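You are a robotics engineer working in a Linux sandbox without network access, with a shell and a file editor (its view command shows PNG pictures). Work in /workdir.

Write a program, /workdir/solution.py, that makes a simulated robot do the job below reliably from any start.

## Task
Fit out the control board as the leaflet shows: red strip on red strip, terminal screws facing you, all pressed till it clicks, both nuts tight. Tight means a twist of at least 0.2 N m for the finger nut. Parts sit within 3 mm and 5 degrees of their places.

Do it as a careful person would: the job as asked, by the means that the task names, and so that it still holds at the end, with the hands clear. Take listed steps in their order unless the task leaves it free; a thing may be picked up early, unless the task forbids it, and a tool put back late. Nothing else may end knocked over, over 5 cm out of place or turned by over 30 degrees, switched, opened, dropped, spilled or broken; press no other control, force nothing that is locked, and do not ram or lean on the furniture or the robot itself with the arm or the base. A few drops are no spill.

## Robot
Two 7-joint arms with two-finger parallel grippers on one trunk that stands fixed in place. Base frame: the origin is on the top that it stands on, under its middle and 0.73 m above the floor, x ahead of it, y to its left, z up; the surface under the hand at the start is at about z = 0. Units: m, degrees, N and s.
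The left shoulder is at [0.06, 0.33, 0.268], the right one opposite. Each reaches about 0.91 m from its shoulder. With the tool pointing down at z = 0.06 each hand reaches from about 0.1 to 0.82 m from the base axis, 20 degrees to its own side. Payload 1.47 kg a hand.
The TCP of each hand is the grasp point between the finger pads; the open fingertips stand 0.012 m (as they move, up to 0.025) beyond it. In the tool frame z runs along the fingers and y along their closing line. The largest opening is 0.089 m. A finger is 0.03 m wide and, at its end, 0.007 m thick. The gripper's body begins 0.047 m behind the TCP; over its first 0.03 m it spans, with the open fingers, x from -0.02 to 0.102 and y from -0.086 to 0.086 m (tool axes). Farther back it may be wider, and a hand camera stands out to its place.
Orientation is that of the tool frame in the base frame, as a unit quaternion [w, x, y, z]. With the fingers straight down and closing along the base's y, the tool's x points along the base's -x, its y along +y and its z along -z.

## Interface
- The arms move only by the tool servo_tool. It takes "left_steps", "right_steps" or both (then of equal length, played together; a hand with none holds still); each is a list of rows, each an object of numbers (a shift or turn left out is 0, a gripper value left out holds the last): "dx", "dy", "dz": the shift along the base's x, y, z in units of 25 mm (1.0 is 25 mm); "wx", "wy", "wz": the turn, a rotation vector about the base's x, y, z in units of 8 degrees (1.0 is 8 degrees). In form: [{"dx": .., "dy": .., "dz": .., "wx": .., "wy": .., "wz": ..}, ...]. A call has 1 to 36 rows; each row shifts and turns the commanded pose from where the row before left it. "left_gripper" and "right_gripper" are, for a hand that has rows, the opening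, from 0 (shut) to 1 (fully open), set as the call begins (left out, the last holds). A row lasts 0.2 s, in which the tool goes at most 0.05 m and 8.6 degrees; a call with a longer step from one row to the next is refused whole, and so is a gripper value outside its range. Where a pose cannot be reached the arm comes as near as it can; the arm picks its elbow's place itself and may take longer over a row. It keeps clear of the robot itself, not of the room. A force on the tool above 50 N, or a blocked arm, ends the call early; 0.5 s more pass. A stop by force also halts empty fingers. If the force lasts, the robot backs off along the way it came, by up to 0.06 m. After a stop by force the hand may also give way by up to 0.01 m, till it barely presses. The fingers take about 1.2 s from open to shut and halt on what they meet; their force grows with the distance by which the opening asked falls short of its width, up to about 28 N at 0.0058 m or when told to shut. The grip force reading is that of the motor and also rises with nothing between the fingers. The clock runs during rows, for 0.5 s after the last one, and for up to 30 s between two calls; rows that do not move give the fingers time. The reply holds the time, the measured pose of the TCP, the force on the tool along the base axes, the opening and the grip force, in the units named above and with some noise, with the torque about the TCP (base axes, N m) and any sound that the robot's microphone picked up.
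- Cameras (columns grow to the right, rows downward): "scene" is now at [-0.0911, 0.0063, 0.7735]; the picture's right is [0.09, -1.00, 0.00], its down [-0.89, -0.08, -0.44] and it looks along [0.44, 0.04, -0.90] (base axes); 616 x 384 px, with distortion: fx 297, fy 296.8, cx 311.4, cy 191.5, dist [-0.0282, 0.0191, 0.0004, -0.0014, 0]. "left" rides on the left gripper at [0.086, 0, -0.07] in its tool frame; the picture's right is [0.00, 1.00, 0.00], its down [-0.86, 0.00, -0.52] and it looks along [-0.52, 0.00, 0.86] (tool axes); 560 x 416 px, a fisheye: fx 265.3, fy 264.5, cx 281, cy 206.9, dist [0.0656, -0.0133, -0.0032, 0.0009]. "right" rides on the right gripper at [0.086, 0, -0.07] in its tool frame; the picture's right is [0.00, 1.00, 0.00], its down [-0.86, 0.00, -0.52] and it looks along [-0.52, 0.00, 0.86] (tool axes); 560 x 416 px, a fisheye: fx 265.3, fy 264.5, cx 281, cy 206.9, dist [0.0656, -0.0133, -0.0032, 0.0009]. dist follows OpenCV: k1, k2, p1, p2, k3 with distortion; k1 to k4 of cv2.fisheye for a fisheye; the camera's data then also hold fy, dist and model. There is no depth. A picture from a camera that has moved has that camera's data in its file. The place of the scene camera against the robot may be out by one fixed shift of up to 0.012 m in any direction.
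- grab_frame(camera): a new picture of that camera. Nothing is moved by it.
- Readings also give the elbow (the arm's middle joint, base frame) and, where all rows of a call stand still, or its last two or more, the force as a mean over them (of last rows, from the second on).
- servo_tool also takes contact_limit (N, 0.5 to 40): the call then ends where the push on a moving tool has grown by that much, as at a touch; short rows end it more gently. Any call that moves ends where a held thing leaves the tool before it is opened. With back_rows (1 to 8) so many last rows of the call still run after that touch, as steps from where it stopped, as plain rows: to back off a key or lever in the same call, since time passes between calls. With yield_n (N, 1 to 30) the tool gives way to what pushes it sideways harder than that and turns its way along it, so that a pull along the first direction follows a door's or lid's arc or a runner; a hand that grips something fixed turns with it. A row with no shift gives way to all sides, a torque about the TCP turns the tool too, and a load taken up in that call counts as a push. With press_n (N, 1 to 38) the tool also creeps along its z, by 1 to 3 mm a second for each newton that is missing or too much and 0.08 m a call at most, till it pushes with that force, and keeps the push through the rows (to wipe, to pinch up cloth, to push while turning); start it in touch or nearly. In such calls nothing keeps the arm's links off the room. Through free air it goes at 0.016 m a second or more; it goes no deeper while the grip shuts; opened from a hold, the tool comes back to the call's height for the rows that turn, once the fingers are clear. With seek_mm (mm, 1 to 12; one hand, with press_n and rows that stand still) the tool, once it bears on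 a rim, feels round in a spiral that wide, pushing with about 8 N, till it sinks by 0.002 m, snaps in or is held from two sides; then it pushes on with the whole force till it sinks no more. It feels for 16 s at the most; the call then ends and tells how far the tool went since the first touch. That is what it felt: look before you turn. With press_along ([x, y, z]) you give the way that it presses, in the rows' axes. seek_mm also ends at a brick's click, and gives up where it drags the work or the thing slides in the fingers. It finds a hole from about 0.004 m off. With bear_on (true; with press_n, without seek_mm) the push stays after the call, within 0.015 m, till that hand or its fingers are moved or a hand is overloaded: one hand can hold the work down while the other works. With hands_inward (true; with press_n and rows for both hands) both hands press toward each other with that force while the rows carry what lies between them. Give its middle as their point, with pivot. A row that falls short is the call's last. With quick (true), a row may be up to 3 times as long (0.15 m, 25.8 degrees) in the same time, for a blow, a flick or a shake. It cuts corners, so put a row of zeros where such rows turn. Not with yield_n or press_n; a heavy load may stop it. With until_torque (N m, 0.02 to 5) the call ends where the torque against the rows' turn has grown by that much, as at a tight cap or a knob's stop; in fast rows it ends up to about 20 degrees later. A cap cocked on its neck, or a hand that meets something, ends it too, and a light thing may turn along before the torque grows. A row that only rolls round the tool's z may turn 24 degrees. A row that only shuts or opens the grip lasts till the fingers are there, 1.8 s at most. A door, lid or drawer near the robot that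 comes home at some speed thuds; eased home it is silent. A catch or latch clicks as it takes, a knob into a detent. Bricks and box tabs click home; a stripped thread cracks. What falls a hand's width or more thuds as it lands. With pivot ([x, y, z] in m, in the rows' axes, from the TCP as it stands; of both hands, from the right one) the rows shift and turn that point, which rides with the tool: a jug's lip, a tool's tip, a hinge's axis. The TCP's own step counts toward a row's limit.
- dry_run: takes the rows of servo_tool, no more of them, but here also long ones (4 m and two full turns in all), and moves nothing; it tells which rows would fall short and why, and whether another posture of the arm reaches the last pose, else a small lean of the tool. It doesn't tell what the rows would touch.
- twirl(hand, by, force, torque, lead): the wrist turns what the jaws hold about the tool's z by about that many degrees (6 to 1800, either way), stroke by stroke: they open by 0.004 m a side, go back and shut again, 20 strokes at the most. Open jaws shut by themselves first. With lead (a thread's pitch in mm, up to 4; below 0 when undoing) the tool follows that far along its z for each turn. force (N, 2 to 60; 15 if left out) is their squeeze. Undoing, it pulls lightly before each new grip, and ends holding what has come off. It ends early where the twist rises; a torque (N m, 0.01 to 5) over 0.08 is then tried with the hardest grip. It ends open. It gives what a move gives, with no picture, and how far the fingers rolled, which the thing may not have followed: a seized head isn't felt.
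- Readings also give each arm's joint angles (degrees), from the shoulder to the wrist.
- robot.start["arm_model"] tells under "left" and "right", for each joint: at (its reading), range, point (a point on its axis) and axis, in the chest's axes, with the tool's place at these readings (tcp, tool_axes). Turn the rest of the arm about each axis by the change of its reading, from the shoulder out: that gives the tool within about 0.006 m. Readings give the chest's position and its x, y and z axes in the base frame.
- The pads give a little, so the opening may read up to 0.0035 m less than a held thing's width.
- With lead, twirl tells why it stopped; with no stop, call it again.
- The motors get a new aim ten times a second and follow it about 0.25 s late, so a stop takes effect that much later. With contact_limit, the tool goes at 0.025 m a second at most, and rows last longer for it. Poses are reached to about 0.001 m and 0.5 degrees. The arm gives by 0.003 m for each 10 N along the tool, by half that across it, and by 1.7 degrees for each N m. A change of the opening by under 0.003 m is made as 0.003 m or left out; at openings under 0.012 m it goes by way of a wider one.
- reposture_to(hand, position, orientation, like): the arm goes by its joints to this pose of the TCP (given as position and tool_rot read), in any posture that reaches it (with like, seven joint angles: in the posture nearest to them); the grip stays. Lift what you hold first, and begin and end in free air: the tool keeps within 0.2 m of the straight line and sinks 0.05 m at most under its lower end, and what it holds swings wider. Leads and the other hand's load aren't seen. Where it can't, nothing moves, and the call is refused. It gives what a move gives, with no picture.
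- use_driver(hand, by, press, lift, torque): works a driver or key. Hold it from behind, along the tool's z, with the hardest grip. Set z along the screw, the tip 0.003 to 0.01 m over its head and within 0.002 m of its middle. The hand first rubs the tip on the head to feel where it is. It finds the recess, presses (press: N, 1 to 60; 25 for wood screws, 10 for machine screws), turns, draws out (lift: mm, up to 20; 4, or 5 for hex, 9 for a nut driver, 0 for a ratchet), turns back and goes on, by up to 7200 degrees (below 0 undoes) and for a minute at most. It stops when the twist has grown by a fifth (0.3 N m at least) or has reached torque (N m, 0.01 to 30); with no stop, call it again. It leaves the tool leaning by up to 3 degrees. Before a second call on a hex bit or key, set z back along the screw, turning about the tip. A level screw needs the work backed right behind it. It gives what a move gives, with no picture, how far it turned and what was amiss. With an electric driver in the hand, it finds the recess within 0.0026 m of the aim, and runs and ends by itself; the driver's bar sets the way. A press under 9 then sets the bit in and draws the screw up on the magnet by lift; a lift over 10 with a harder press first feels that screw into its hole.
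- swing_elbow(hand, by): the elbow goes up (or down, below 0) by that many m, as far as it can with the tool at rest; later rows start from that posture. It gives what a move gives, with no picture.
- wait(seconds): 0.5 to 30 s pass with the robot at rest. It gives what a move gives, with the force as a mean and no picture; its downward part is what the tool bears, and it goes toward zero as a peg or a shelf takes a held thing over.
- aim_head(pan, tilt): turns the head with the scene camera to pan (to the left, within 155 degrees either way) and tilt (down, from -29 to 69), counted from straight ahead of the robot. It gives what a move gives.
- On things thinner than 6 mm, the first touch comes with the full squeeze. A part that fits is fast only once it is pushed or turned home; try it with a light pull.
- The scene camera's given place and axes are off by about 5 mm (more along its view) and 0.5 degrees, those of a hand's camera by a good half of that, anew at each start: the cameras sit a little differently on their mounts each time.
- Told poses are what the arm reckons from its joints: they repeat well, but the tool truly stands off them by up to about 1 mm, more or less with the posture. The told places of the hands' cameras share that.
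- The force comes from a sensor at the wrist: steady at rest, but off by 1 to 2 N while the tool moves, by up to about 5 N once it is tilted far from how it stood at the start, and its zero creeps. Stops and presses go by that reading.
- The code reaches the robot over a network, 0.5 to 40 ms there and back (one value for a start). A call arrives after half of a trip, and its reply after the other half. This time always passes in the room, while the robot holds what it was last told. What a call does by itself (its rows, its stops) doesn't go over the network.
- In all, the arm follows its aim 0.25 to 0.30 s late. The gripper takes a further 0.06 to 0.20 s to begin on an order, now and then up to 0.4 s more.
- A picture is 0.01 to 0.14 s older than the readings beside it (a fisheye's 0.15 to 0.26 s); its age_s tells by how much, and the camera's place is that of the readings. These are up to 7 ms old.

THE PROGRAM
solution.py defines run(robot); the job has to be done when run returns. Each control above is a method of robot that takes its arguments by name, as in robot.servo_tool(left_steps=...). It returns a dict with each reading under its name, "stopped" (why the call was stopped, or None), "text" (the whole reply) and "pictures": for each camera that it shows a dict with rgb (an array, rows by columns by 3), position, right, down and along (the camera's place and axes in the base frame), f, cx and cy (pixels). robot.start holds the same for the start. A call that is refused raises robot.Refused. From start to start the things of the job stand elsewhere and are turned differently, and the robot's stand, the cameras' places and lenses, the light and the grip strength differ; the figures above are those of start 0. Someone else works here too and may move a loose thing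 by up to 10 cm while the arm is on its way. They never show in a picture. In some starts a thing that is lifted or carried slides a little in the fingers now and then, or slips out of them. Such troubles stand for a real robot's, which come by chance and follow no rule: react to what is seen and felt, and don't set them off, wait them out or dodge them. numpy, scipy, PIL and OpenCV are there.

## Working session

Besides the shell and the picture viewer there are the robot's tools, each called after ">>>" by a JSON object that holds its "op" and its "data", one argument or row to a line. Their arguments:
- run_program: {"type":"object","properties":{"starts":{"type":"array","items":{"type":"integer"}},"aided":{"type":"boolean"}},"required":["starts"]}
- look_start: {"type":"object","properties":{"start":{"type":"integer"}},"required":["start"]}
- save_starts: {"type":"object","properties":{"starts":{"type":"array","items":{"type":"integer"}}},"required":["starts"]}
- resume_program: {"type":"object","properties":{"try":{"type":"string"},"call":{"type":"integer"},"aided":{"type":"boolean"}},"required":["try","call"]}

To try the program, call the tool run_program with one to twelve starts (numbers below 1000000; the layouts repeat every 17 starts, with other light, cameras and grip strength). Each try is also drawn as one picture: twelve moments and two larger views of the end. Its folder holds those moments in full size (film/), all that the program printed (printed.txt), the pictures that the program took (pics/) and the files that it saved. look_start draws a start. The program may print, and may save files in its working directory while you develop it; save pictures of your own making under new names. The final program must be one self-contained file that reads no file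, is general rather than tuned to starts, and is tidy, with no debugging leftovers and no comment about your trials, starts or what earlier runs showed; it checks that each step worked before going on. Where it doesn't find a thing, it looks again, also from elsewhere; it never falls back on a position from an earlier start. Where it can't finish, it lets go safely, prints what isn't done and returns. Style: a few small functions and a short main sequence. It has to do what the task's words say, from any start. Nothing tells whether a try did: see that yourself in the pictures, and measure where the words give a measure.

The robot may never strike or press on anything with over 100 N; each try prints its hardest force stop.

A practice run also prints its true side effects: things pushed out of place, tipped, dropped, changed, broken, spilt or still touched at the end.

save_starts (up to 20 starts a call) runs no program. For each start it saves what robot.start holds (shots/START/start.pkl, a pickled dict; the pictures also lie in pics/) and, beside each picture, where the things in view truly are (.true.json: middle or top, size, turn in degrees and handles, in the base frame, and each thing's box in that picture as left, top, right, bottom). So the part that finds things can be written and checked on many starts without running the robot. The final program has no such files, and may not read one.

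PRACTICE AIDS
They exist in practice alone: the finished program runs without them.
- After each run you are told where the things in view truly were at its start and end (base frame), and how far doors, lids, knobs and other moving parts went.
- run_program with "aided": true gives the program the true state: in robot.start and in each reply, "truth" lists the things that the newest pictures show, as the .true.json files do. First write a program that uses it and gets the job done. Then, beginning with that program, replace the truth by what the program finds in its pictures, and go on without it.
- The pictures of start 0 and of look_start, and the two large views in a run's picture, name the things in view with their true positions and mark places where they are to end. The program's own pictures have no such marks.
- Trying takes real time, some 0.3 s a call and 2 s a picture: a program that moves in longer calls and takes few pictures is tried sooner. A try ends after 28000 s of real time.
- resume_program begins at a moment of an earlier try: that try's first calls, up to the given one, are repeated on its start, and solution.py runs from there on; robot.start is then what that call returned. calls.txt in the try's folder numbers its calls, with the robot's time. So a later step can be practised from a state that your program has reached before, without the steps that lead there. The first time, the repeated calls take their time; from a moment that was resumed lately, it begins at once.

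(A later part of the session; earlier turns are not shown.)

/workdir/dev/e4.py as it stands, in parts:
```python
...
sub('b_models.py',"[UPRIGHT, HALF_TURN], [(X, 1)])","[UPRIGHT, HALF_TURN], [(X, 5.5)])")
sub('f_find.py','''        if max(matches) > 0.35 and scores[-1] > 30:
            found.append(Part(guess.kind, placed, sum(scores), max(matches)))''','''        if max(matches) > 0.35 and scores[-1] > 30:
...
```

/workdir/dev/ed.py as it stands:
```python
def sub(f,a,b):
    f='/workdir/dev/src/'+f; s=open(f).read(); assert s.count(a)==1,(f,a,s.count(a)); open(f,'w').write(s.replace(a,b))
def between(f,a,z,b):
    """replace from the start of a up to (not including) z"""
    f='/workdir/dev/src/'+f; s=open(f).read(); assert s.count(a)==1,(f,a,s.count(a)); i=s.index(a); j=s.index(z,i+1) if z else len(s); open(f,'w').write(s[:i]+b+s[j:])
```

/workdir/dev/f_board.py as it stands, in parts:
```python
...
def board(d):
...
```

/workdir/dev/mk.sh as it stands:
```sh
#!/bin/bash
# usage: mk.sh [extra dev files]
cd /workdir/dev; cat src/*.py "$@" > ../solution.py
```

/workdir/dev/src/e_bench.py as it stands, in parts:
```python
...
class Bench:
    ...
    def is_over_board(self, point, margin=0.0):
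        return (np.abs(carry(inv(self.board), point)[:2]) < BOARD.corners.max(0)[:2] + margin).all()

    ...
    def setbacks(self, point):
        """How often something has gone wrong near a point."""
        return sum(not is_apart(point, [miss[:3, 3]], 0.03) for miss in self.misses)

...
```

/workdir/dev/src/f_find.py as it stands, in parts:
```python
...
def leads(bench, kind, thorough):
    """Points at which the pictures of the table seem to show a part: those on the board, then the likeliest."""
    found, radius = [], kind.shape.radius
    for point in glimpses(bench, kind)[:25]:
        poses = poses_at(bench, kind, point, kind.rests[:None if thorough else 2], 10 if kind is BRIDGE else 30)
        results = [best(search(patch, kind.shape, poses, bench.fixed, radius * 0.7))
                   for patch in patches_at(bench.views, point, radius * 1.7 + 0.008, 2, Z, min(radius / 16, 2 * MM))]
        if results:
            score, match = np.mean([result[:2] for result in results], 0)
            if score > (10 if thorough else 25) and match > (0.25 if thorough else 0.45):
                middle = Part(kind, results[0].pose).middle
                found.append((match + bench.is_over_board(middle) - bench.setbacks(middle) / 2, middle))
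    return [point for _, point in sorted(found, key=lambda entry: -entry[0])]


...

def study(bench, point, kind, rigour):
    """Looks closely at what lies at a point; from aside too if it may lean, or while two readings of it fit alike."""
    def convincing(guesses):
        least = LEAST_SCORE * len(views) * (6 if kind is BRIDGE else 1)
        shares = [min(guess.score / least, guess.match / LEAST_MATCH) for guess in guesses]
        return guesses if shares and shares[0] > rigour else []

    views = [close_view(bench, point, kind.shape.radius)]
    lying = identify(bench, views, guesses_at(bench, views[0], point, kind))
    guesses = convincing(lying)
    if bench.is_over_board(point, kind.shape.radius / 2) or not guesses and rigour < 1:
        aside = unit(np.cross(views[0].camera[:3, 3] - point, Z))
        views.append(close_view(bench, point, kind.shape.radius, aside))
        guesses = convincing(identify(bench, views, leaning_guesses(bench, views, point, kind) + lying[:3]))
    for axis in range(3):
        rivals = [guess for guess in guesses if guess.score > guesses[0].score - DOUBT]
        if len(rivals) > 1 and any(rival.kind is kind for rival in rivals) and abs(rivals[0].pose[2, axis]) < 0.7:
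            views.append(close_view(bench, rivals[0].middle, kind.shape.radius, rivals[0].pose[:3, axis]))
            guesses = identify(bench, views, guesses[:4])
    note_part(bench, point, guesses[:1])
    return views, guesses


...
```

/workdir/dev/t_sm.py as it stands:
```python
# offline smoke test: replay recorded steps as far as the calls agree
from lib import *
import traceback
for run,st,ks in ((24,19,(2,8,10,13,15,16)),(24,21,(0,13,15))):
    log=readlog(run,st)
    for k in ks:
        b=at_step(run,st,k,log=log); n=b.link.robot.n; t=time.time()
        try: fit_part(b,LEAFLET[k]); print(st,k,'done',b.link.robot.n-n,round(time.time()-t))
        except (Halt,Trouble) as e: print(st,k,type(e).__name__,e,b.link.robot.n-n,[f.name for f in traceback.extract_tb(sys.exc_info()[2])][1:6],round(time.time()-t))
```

```bash
cd /workdir/dev; cat src/e_bench.py
```

```text
# ---------------------------------------------------------------- getting to know the table

WORK_AREA = (0.398, 0.52)  # how far from the board's middle the table and its free part reach
SURVEY = [(0.30, -0.10, 10, 28), (0.33, -0.40, 0, 18), (0.22, -0.09, 115, 15), (0.24, -0.52, -110, 15),
          (0.33, -0.22, -75, 10)]  # x, y, camera side and pitch of the right hand; the left one mirrors them


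class Bench:
    """The two arms and what is known of the table."""

    def __init__(self, robot):
        self.link, self.terrain = Link(robot), Terrain()
        self.arms = left, right = [Arm(self.link, side, self.terrain) for side in ('left', 'right')]
        left.other, right.other = right, left
        self.board = None
        self.fitted = []   # (shape, pose in the board's frame) of the board and of what has been fitted
        self.scenery = []  # (shape, pose) of other things that are known
        self.views = []    # the latest pictures of the whole table
        self.visited = []  # points at which these pictures are out of date, or have been followed up
        self.parts = []    # loose parts that have been seen from close by
        self.misses = []   # tool poses at which something has gone wrong
        self.chance = np.random.default_rng(0)

    @property
    def assembly(self):
        return [(shape, self.board @ placed) for shape, placed in self.fitted]

    @property
    def fixed(self):
        return self.assembly + self.scenery

    def redraw(self):
        self.terrain.set_known(self.fixed)

    def is_over_board(self, point, margin=0.0):
        return (np.abs(carry(inv(self.board), point)[:2]) < BOARD.corners.max(0)[:2] + margin).all()

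    def scene_view(self):
        return View(*self.link.picture('scene'))

    def misgivings(self, tool):
        """A cost for tool poses near those at which something has gone wrong."""
        return sum(6 / (1 + (offset(tool, miss) ** 2).sum() / 200) for miss in self.misses)

    def setbacks(self, point):
        """How often something has gone wrong near a point."""
        return sum(not is_apart(point, [miss[:3, 3]], 0.03) for miss in self.misses)

    @contextlib.contextmanager
    def attempting(self, tool):
        """Remembers a tool pose at which something goes wrong, so that the next one chosen is a different one."""
        try:
            yield
        except Trouble:
            self.misses.append(tool)
            raise


def unfold(bench):
    """Lifts both hands over everything on the table and parks them at the sides."""
    for arm in bench.arms:
        arm.glide(shift(z=max(0.34 - arm.tool[2, 3], 0)) @ arm.tool, settle=0)
    for arm in sorted(bench.arms, key=lambda arm: arm.sign * arm.tool[1, 3]):
        arm.travel(arm.home, settle=0)


def spot_board(bench):
    for pan, tilt in ((0, 60), (12, 50), (-12, 50)):
        bench.link.call('aim_head', pan=pan, tilt=tilt)
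        view = bench.scene_view()
        middle = np.array([0.32, 0, 0.01])
        poses = [shift(*middle[:2]) @ turn(Z, yaw) for yaw in range(-32, 33, 8)]
        _, match, placed = best(search(Patch(view, middle, 0.36, Z, 0.003), BOARD, poses, slide=0.3))
        if match > 0.4:
            return refine([Patch(view, placed[:3, 3], 0.15)], [(BOARD, placed)], placed, (20, 20, 0, 0, 0, 10)) @ placed
    raise Trouble('the board is nowhere to be seen')


def survey(bench, stray=0.0):
    """Pictures of the whole table from above; the viewpoints stray from the usual ones by some share."""
    bench.views, bench.visited, bench.parts = [], [], []
    for arm in bench.arms:
        arm.other.park()
        for viewpoint in SURVEY:
            x, y, side, pitch = viewpoint + stray * bench.chance.uniform(-1, 1, 4) * (0.05, 0.06, 40, 12)
            with contextlib.suppress(Trouble):
                arm.travel(pointing_down((x, y * arm.sign, 0.25 - 0.05 * stray), side * arm.sign, pitch))
                bench.views.append(arm.look())


def board_views(bench, arm):
    """Pictures of the board from all round."""
    arm.other.park()
    views = []
    for side in np.array([120, 60, 0, -60, -120]) * arm.sign + bearing(bench.board[:3, 3] - arm.shoulder):
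        for height in (0.11, 0.15, 0.2):
            goal = pointing_down(bench.board[:3, 3] + height * Z, side) @ shift(-0.05)
            if arm.strain(goal) < 10:
                with contextlib.suppress(Trouble):
                    arm.travel(goal, settle=3)
                    views.append(arm.look())
                    break
    if len(views) < 2:
        raise Trouble(f'the {arm.side} hand cannot look at the board')
    return views


def calibrate(views, board):
    """The hand camera's true place on the tool, and the board's pose, from pictures of the board."""
    spotted = [best(search(Patch(view, board[:3, 3], 0.14, Z, 0.0015), BOARD, [board], slide=0.03)).pose
               for view in views]
    board = pose(board[:3, :3], np.median(spotted, 0)[:3, 3])

    def placed(values):
        return board @ nudge([values[0], values[1], 0, 0, 0, values[2]])

    def scene(values, view):
        return [(BOARD, view.tool @ inv(nudge(values[3:])) @ inv(view.tool) @ placed(values))]

    patches = [Patch(view, carry(board, 0.015 * Z), 0.115, pitch=0.0009) for view in views]
    steps, leeway = np.array([(0.5, 0.5, 0.4, 0.5, 0.5, 0.8, 0.3, 0.3, 0.3), (10, 10, 5, 3, 3, 3, 1, 1, 1)])
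    values = fit(patches, scene, steps, leeway, (2.1, 1.2, 0.7))
    return nudge(values[3:]) @ CAMERA_MOUNT, placed(values)


def overview(view):
    """The table as one picture shows it, seen from above, without what is only glimpsed at a low angle."""
    x, y, height = view.camera[:3, 3]
    patch = Patch(view, (x, y, 0.004), 1.5 * height, Z, max(height / 170, MM))
    patch.usable &= norm(patch.points()[..., :2] - (x, y), axis=-1) < 1.6 * height
    return patch


def least_over(terrain, patches, images):
    """For each cell of the terrain, the least value that any of the patches has there (2 where none sees it)."""
    least = np.full(terrain.CELLS, 2, np.float32)
    for patch, image in zip(patches, images):
        corners = (patch.points()[(0, 0, -1), (0, -1, 0), :2] - terrain.CORNER)[:, ::-1] / MM
        warp = cv2.getAffineTransform(np.float32([(0, 0), (1, 0), (0, 1)]) * (patch.size - 1), np.float32(corners))
        least = np.minimum(least, cv2.warpAffine(np.where(patch.usable, image, np.float32(2)), warp,
                                                 terrain.CELLS[::-1], flags=cv2.INTER_NEAREST, borderValue=2))
    return least


def map_strange(bench):
    """Enters whatever is large and not wood, such as the leaflets, in the terrain."""
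    terrain, patches = bench.terrain, [overview(view) for view in bench.views]
    oddness = [blur(patch.unlike('wood') - np.minimum(patch.unlike('metal'), patch.unlike('black')).clip(max=0.5), 2)
               for patch in patches]
    covered = (least_over(terrain, patches, oddness) > 0) & ~grow(terrain.known > 0, 6)
    covered[:terrain.cells(0.2 * X)[0]] = False
    covered = ~grow(~grow(covered, 2), 2)
    large = np.uint8(covered & grow(~grow(~covered, 30), 38))
    terrain.set_strange(cv2.morphologyEx(large, cv2.MORPH_CLOSE, np.ones((81, 1), np.uint8)) > 0,
                        bench.board[0, 3] + WORK_AREA[0])


def map_loose(bench, views, besides=()):
    """Notes where the pictures show loose things, other than the given (shape, pose) pairs."""
    patches = [overview(view) for view in views]
    oddness = [blur(patch.unexplained([*bench.fixed, *besides]), 1) for patch in patches]
    least = least_over(bench.terrain, patches, oddness)
    bench.terrain.loose = np.where(least < 2, grow((least > 0.4) & (least < 2), 1), bench.terrain.loose)


def patches_at(views, point, radius, count, axis=None, pitch=0.0):
    """Patches round a point from the nearest few of the views that show it whole."""
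    views = sorted(views, key=lambda view: norm((view.camera[:3, 3] - point) * (1.6, 1.6, 1)))
    shown = (view for view in views if view.sample(point + np.mgrid[-1:2, -1:2, :1].T[0] * radius / 3)[1].all())
    return [Patch(view, point, radius, axis, pitch) for view in itertools.islice(shown, count)]


def find_tray(bench):
    near = carry(bench.board, (0, -0.2, 0))
    patches = patches_at(bench.views, near, 0.2, 3, Z, 0.002)
    poses = [pose(bench.board[:3, :3], near) @ turn(Z, yaw) for yaw in range(-30, 31, 6)]
    _, match, placed = best(best(search(patch, TRAY, poses, bench.fixed, 0.12)) for patch in patches)
    if match > 0.5:
        patches = patches_at(bench.views, placed[:3, 3], 0.09, 3)
        bench.scenery = [(TRAY, refine(patches, [(TRAY, placed)], placed, (10, 10, 0, 0, 0, 10)) @ placed)]
        bench.redraw()


def prepare(bench):
    """Finds the board, calibrates both hand cameras on it and maps the table."""
    terrain = bench.terrain
    terrain.set_strange(terrain.beyond(0.39))
    unfold(bench)
    bench.board, bench.fitted = spot_board(bench), [(BOARD, pose())]
    terrain.set_strange(terrain.beyond(bench.board[0, 3] + 0.14), bench.board[0, 3] + WORK_AREA[0])
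    bench.redraw()
    for arm in bench.arms:
        arm.eye, bench.board = calibrate(board_views(bench, arm), bench.board)
    bench.redraw()
    survey(bench)
    find_tray(bench)
    map_strange(bench)
    map_loose(bench, bench.views)
```

```bash
cd /workdir/dev; export OMP_NUM_THREADS=1 OPENBLAS_NUM_THREADS=1
PYTHONPATH=. python - <<'E'
from ed import *
sub('e_bench.py', '''    def scene_view(self):
''', '''    def is_outlying(self, point):
        """Whether a point is so far to one side of the board that what lies there may belong to other work."""
        return abs(point[1] - self.board[1, 3]) > KIT_REACH

    def scene_view(self):
''')
sub('e_bench.py', '''SURVEY = [''', '''KIT_REACH = 0.42           # how far to either side of the board's middle its parts are laid out
SURVEY = [''')
sub('f_find.py', '''                found.append((match + bench.is_over_board(middle) - bench.setbacks(middle) / 2, middle))
''', '''                against = max(bench.setbacks(middle) - 1, 0) + bench.is_outlying(middle)
                found.append((match + bench.is_over_board(middle) - against / 2, middle))
''')
sub('f_find.py', '''study(bench, point, kind, rigour)
                    if''', '''study(bench, point, kind, 1 if bench.is_outlying(point) else rigour)
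                    if''')
E
awk 'length>120' src/*.py; diff -r src old/src_run34; ./mk.sh; python -m py_compile ../solution.py && echo ok; timeout 200 python t_sm.py 2>&1 | tail -8; grep -n "open(\|import " ../solution.py; wc ../solution.py; cat src/j_main.py
```

```text
diff -r src/e_bench.py old/src_run34/e_bench.py
6d5
< KIT_REACH = 0.42           # how far to either side of the board's middle its parts are laid out
40,43d38
< 
<     def is_outlying(self, point):
<         """Whether a point is so far to one side of the board that what lies there may belong to other work."""
<         return abs(point[1] - self.board[1, 3]) > KIT_REACH
diff -r src/f_find.py old/src_run34/f_find.py
47,48c47
<                 against = max(bench.setbacks(middle) - 1, 0) + bench.is_outlying(middle)
<                 found.append((match + bench.is_over_board(middle) - against / 2, middle))
---
>                 found.append((match + bench.is_over_board(middle) - bench.setbacks(middle) / 2, middle))
172c171
<                     views, guesses = study(bench, point, kind, 1 if bench.is_outlying(point) else rigour)
---
>                     views, guesses = study(bench, point, kind, rigour)
ok
19 8 Halt 942 servo_tool reposture_to 2 ['fit_part', 'fetch', 'aim', 'find', 'study'] 2
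19 10 Halt 1070 servo_tool reposture_to 19 ['fit_part', 'fetch', 'hand_over', 'travel', 'glide'] 19
19 13 done 23 15
19 15 Halt 1281 servo_tool grab_frame 3 ['fit_part', 'fetch', 'aim', 'find', 'study'] 7
19 16 Halt 1476 servo_tool reposture_to 14 ['fit_part', 'line_up', 'travel', 'park', 'travel'] 13
21 0 Halt 89 servo_tool reposture_to 17 ['fit_part', 'fetch', 'hand_over', 'travel', 'glide'] 16
21 13 done 22 15
21 15 Halt 1686 servo_tool grab_frame 3 ['fit_part', 'fetch', 'aim', 'find', 'study'] 6
1:import collections
2:import contextlib
3:import functools
4:import itertools
5:import math
6:import re
7:from dataclasses import dataclass
9:import cv2
10:import numpy as np
11:from scipy.spatial.transform import Rotation
  2040  12534 102170 ../solution.py


# ---------------------------------------------------------------- the job

ATTEMPTS = 20


def empty_hands(bench, seat):
    """Puts down what the hands hold after a step has gone wrong; a lost part calls for new pictures of the table."""
    bench.link.call('wait', seconds=1)
    for arm in bench.arms:
        arm.aim = arm.tool
        if arm.room(arm.joints, arm.opening) < 0.005:
            arm.break_free()
        if arm.load and arm.opening < 2 * MM:
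            arm.load, bench.views = None, []
        if arm.load:
            set_down(bench, arm, seat)


def persist(bench, task, step=None):
    """Does a task, from the beginning again whenever something goes wrong."""
    name = step.kind.name if step else 'survey of the table'
    for attempt in range(ATTEMPTS):
        try:
            if attempt:
                empty_hands(bench, step and bench.board @ step.socket)
            if attempt % 4 == 3:
                bench.views = []
                withdraw(bench)
            return task()
        except Exception as trouble:
            print(f'{name}: {trouble}')
    raise Trouble(f'{ATTEMPTS} attempts at the {name} have failed')


def withdraw(bench):
    """Parks both hands clear of the work."""
    for arm in bench.arms * 2:
        try:
            arm.park()
        except Trouble:
            arm.break_free()


def run(robot):
    bench, steps = Bench(robot), list(LEAFLET)
    try:
        persist(bench, lambda: prepare(bench))
        while steps:
            persist(bench, lambda: fit_part(bench, steps[0]), steps[0])
            print(f'{steps.pop(0).kind.name}: fitted')
    except Trouble as trouble:
        print(f'Stopped: {trouble}. Not fitted: {", ".join(step.kind.name for step in steps)}.')
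        with contextlib.suppress(Trouble):
            empty_hands(bench, None)
    withdraw(bench)
```

```bash
cd /workdir/dev; cat src/i_fit.py
```

```text
# ---------------------------------------------------------------- fitting the parts

PECKS = sorted(itertools.product(np.arange(-2, 3) * 0.7 * MM, np.arange(-2, 3) * MM), key=norm)[:13]
THREAD_PITCH, NUT_TRAVEL = 1.0, 2070  # mm; degrees from the start of the thread down to the bridge
FULL_TWIST, FIRM_TWIST = 0.3, 0.25    # N m: asked of a nut on its way down, and of one that may be down already
LEAST_TWIST = 0.225                   # N m: the least at which the fingers may slip round a tight nut


def track_board(bench, arm, point):
    """Corrects the board's pose from a picture of the place round a point. Tells how far the point was out."""
    view, before = arm.look(), bench.board
    wide, close = Patch(view, point, 0.1, Z, 0.0012), Patch(view, point, 0.07)
    for patch in (wide, close):
        patch.usable &= ~grow(patch.render([arm.held.item] if arm.load else [])[0] > 0, 3)
    whole = Shape([solid.moved(placed) for shape, placed in bench.fitted for solid in shape.solids])
    _, match, placed = best(search(wide, whole, [before], slide=0.02))
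    if match > 0.4:
        pivot = pose(before[:3, :3], point)
        bench.board = refine([close], [(whole, placed)], pivot, (3, 3, 0, 0, 0, 2)) @ placed
    else:
        for hand in (arm, arm.other):
            hand.park()
        bench.board = spot_board(bench)
    bench.redraw()
    return norm(carry(bench.board @ inv(before), point) - point) if match > 0.4 else math.inf


def line_up(bench, arm, socket):
    """Brings the held part over its socket. Gives the socket, turned as the part will sit in it."""
    kind, grip = arm.load
    for _ in range(4):
        options = seatings(arm, kind, grip, arm.opening, bench.board @ socket)
        if not options:
            raise Trouble(f'the {arm.side} hand cannot bring the {kind.name} to its place')
        turned = socket @ options[0][1]
        arm.travel(shift(z=HOVER) @ bench.board @ turned @ inv(grip), settle=3)
        arm.check_load()
        if track_board(bench, arm, carry(bench.board, socket[:3, 3])) < 5 * MM:
            return turned
    raise Trouble('the board is not where it was seen')


def level(arm, seat):
    """How many millimetres the held part stands over its seat."""
    return (arm.held.pose - seat)[2, 3] / MM


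def enter(arm, seat, rim, lead):
    """Dabs the part onto the rim of its socket at one point after another, till it sinks in by more than its lead."""
    goal = seat @ inv(arm.load[1])
    short = arm.feel_to(shift(z=(rim + 4) * MM) @ goal, step=0.005)
    arm.check_load()
    if short > 2 * MM:
        raise Trouble(f'something is in the way of the {arm.load[0].name}')
    arm.link.clicked = False
    for peck in PECKS[:7] + PECKS:
        arm.glide(shift(*peck, (rim + 2) * MM) @ goal, settle=1, step=0.012)
        under = shift(*peck, (rim - 4) * MM) @ goal
        if arm.move(under, 0.0015, 3) and not arm.link.clicked:
            break
        arm.aim = under
        arm.check_load()
        if arm.link.clicked or level(arm, seat) < rim - lead:
            return
        rim = max(rim, level(arm, seat))
        arm.glide(shift(*peck, (rim + 2) * MM) @ goal, settle=0, step=0.003)
    raise Trouble(f'the {arm.load[0].name} does not go into its place')


def press_home(arm, seat):
    """Presses ever harder, easing off once in between, till the part clicks and stays home as the fingers open."""
    for force in (10, 20, 28, 1, 22, 34):
        arm.check_load()
        arm.press(force)
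        if arm.link.clicked:
            arm.press(4)
            arm.set_opening(arm.opening + RELEASE)
            if arm.link.clicked:
                return
            arm.set_opening(0)
        elif norm((arm.held.pose - seat)[:2, 3]) > 3.5 * MM:
            break
    arm.press(1)
    raise Trouble(f'the {arm.load[0].name} does not click home')


def slide_home(arm, seat):
    """Lowers the part along the studs till it rests."""
    arm.feel_to(shift(z=(2 - level(arm, seat)) * MM) @ arm.aim)
    arm.press(5)
    arm.press(1, 3)
    if abs(level(arm, seat)) > 3:
        raise Trouble(f'the {arm.load[0].name} does not come to rest at its place')


def is_tight(stopped):
    """Whether the reason for which the twirling has ended tells of enough twist."""
    slipped = re.search(r'about (\d*\.\d+) N m', stopped)
    return 'torque asked' in stopped or bool(slipped) and float(slipped[1]) > LEAST_TWIST


def screw_home(arm, seat):
    """Starts the nut on its thread and turns it, in a deep grip, till it is down and tight; takes it off if it jams."""
    arm.press(4)
    arm.servo([{'wz': -2}] * 6 + [{}], press_n=4)
    arm.press(1, 4)
    if level(arm, seat) < 3.3:
        raise Trouble('the nut slips over the thread')
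    deep, width = NUT.grips[0]
    start, rolled, stops = arm.tool[:3, 3] - (arm.load[1] - deep)[2, 3] * Z, 0, []
    arm.load = NUT, deep
    while rolled < 2 * NUT_TRAVEL and len(stops) < 3:
        by, force, torque = (600, 15 + 10 * len(stops), FULL_TWIST) if rolled < NUT_TRAVEL else (180, 60, FIRM_TWIST)
        arm.set_opening(width + 0.008)
        arm.move(pose(arm.aim[:3, :3], start - min(rolled, NUT_TRAVEL) / 360 * THREAD_PITCH * MM * Z), 0.004, 2)
        reply = arm.twirl(by=by, force=force, torque=torque, lead=THREAD_PITCH)
        rolled += abs(reply['fingers rolled'])
        arm.check_load()
        if reply['stopped']:
            if rolled > 0.75 * NUT_TRAVEL and is_tight(reply['stopped']):
                print(f'{NUT.name}: after {rolled:.0f} degrees, {reply["stopped"]}')
                return
            stops.append(reply['stopped'])
    for _ in range(3):
        arm.twirl(by=-1080, force=25, lead=-THREAD_PITCH)
        if arm.reading('grip_force') > 8:
            break
    else:
        arm.load = None
    raise Trouble(f'the nut does not go down and come tight: {stops}')


@dataclass
class Step:
    kind: Kind
    place: tuple  # of the part's foot in the board's frame (mm)
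    rim: float    # how far over that place the part meets the rim of its socket (mm)
    lead: float   # how much lower it must get, under a light push, to be in (mm)
    finish: object

    @property
    def socket(self):
        return shift(*np.array(self.place) * MM)


LEAFLET = (
    [Step(kind, (*place, 12.3), 6.5, 2.6, press_home)
     for kind, place in zip([BLUE_DRIVER] * 4 + [GOLD_DRIVER] * 2, DRIVER_SOCKETS)]
    + [Step(RADIO, (*RADIO_SOCKET, 12.3), 6.3, 0.6, press_home)]
    + [Step(kind, (*place, 12.4), 5.9, 0.6, press_home) for kind, place in zip(FUSES, FUSE_SOCKETS)]
    + [Step(TERMINAL, (*place, 10.5), 7.2, 1.6, press_home) for place in TERMINAL_SOCKETS]
    + [Step(PILLAR, (*place, RAIL_TOP), STUD_TOP - RAIL_TOP, 2, slide_home) for place in STUDS]
    + [Step(BRIDGE, (STUDS[0][0], 0, 40.4), STUD_TOP - 40.4, 3, slide_home)]
    + [Step(NUT, (*place, 44.2), STUD_TOP - 44.2, 0.8, screw_home) for place in STUDS])


def fit_part(bench, step):
    arm = fetch(bench, step.kind, bench.board @ step.socket)
    socket = line_up(bench, arm, step.socket)
    seat, released = bench.board @ socket, arm.opening + RELEASE
    with bench.attempting(arm.aim), arm.retreating(arm.aim, released):
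        enter(arm, seat, step.rim, step.lead)
        step.finish(arm, seat)
    bench.fitted.append((step.kind.shape, socket))
    bench.redraw()
    with contextlib.suppress(Trouble):
        let_go(arm, released)
```

```bash
cd /workdir/dev; cp -r src old/src_run35; cp ../solution.py old/solution_run35.py; grep -n -i "hook\|debug\|truth" ../solution.py | head
```

```text
(no output)
```

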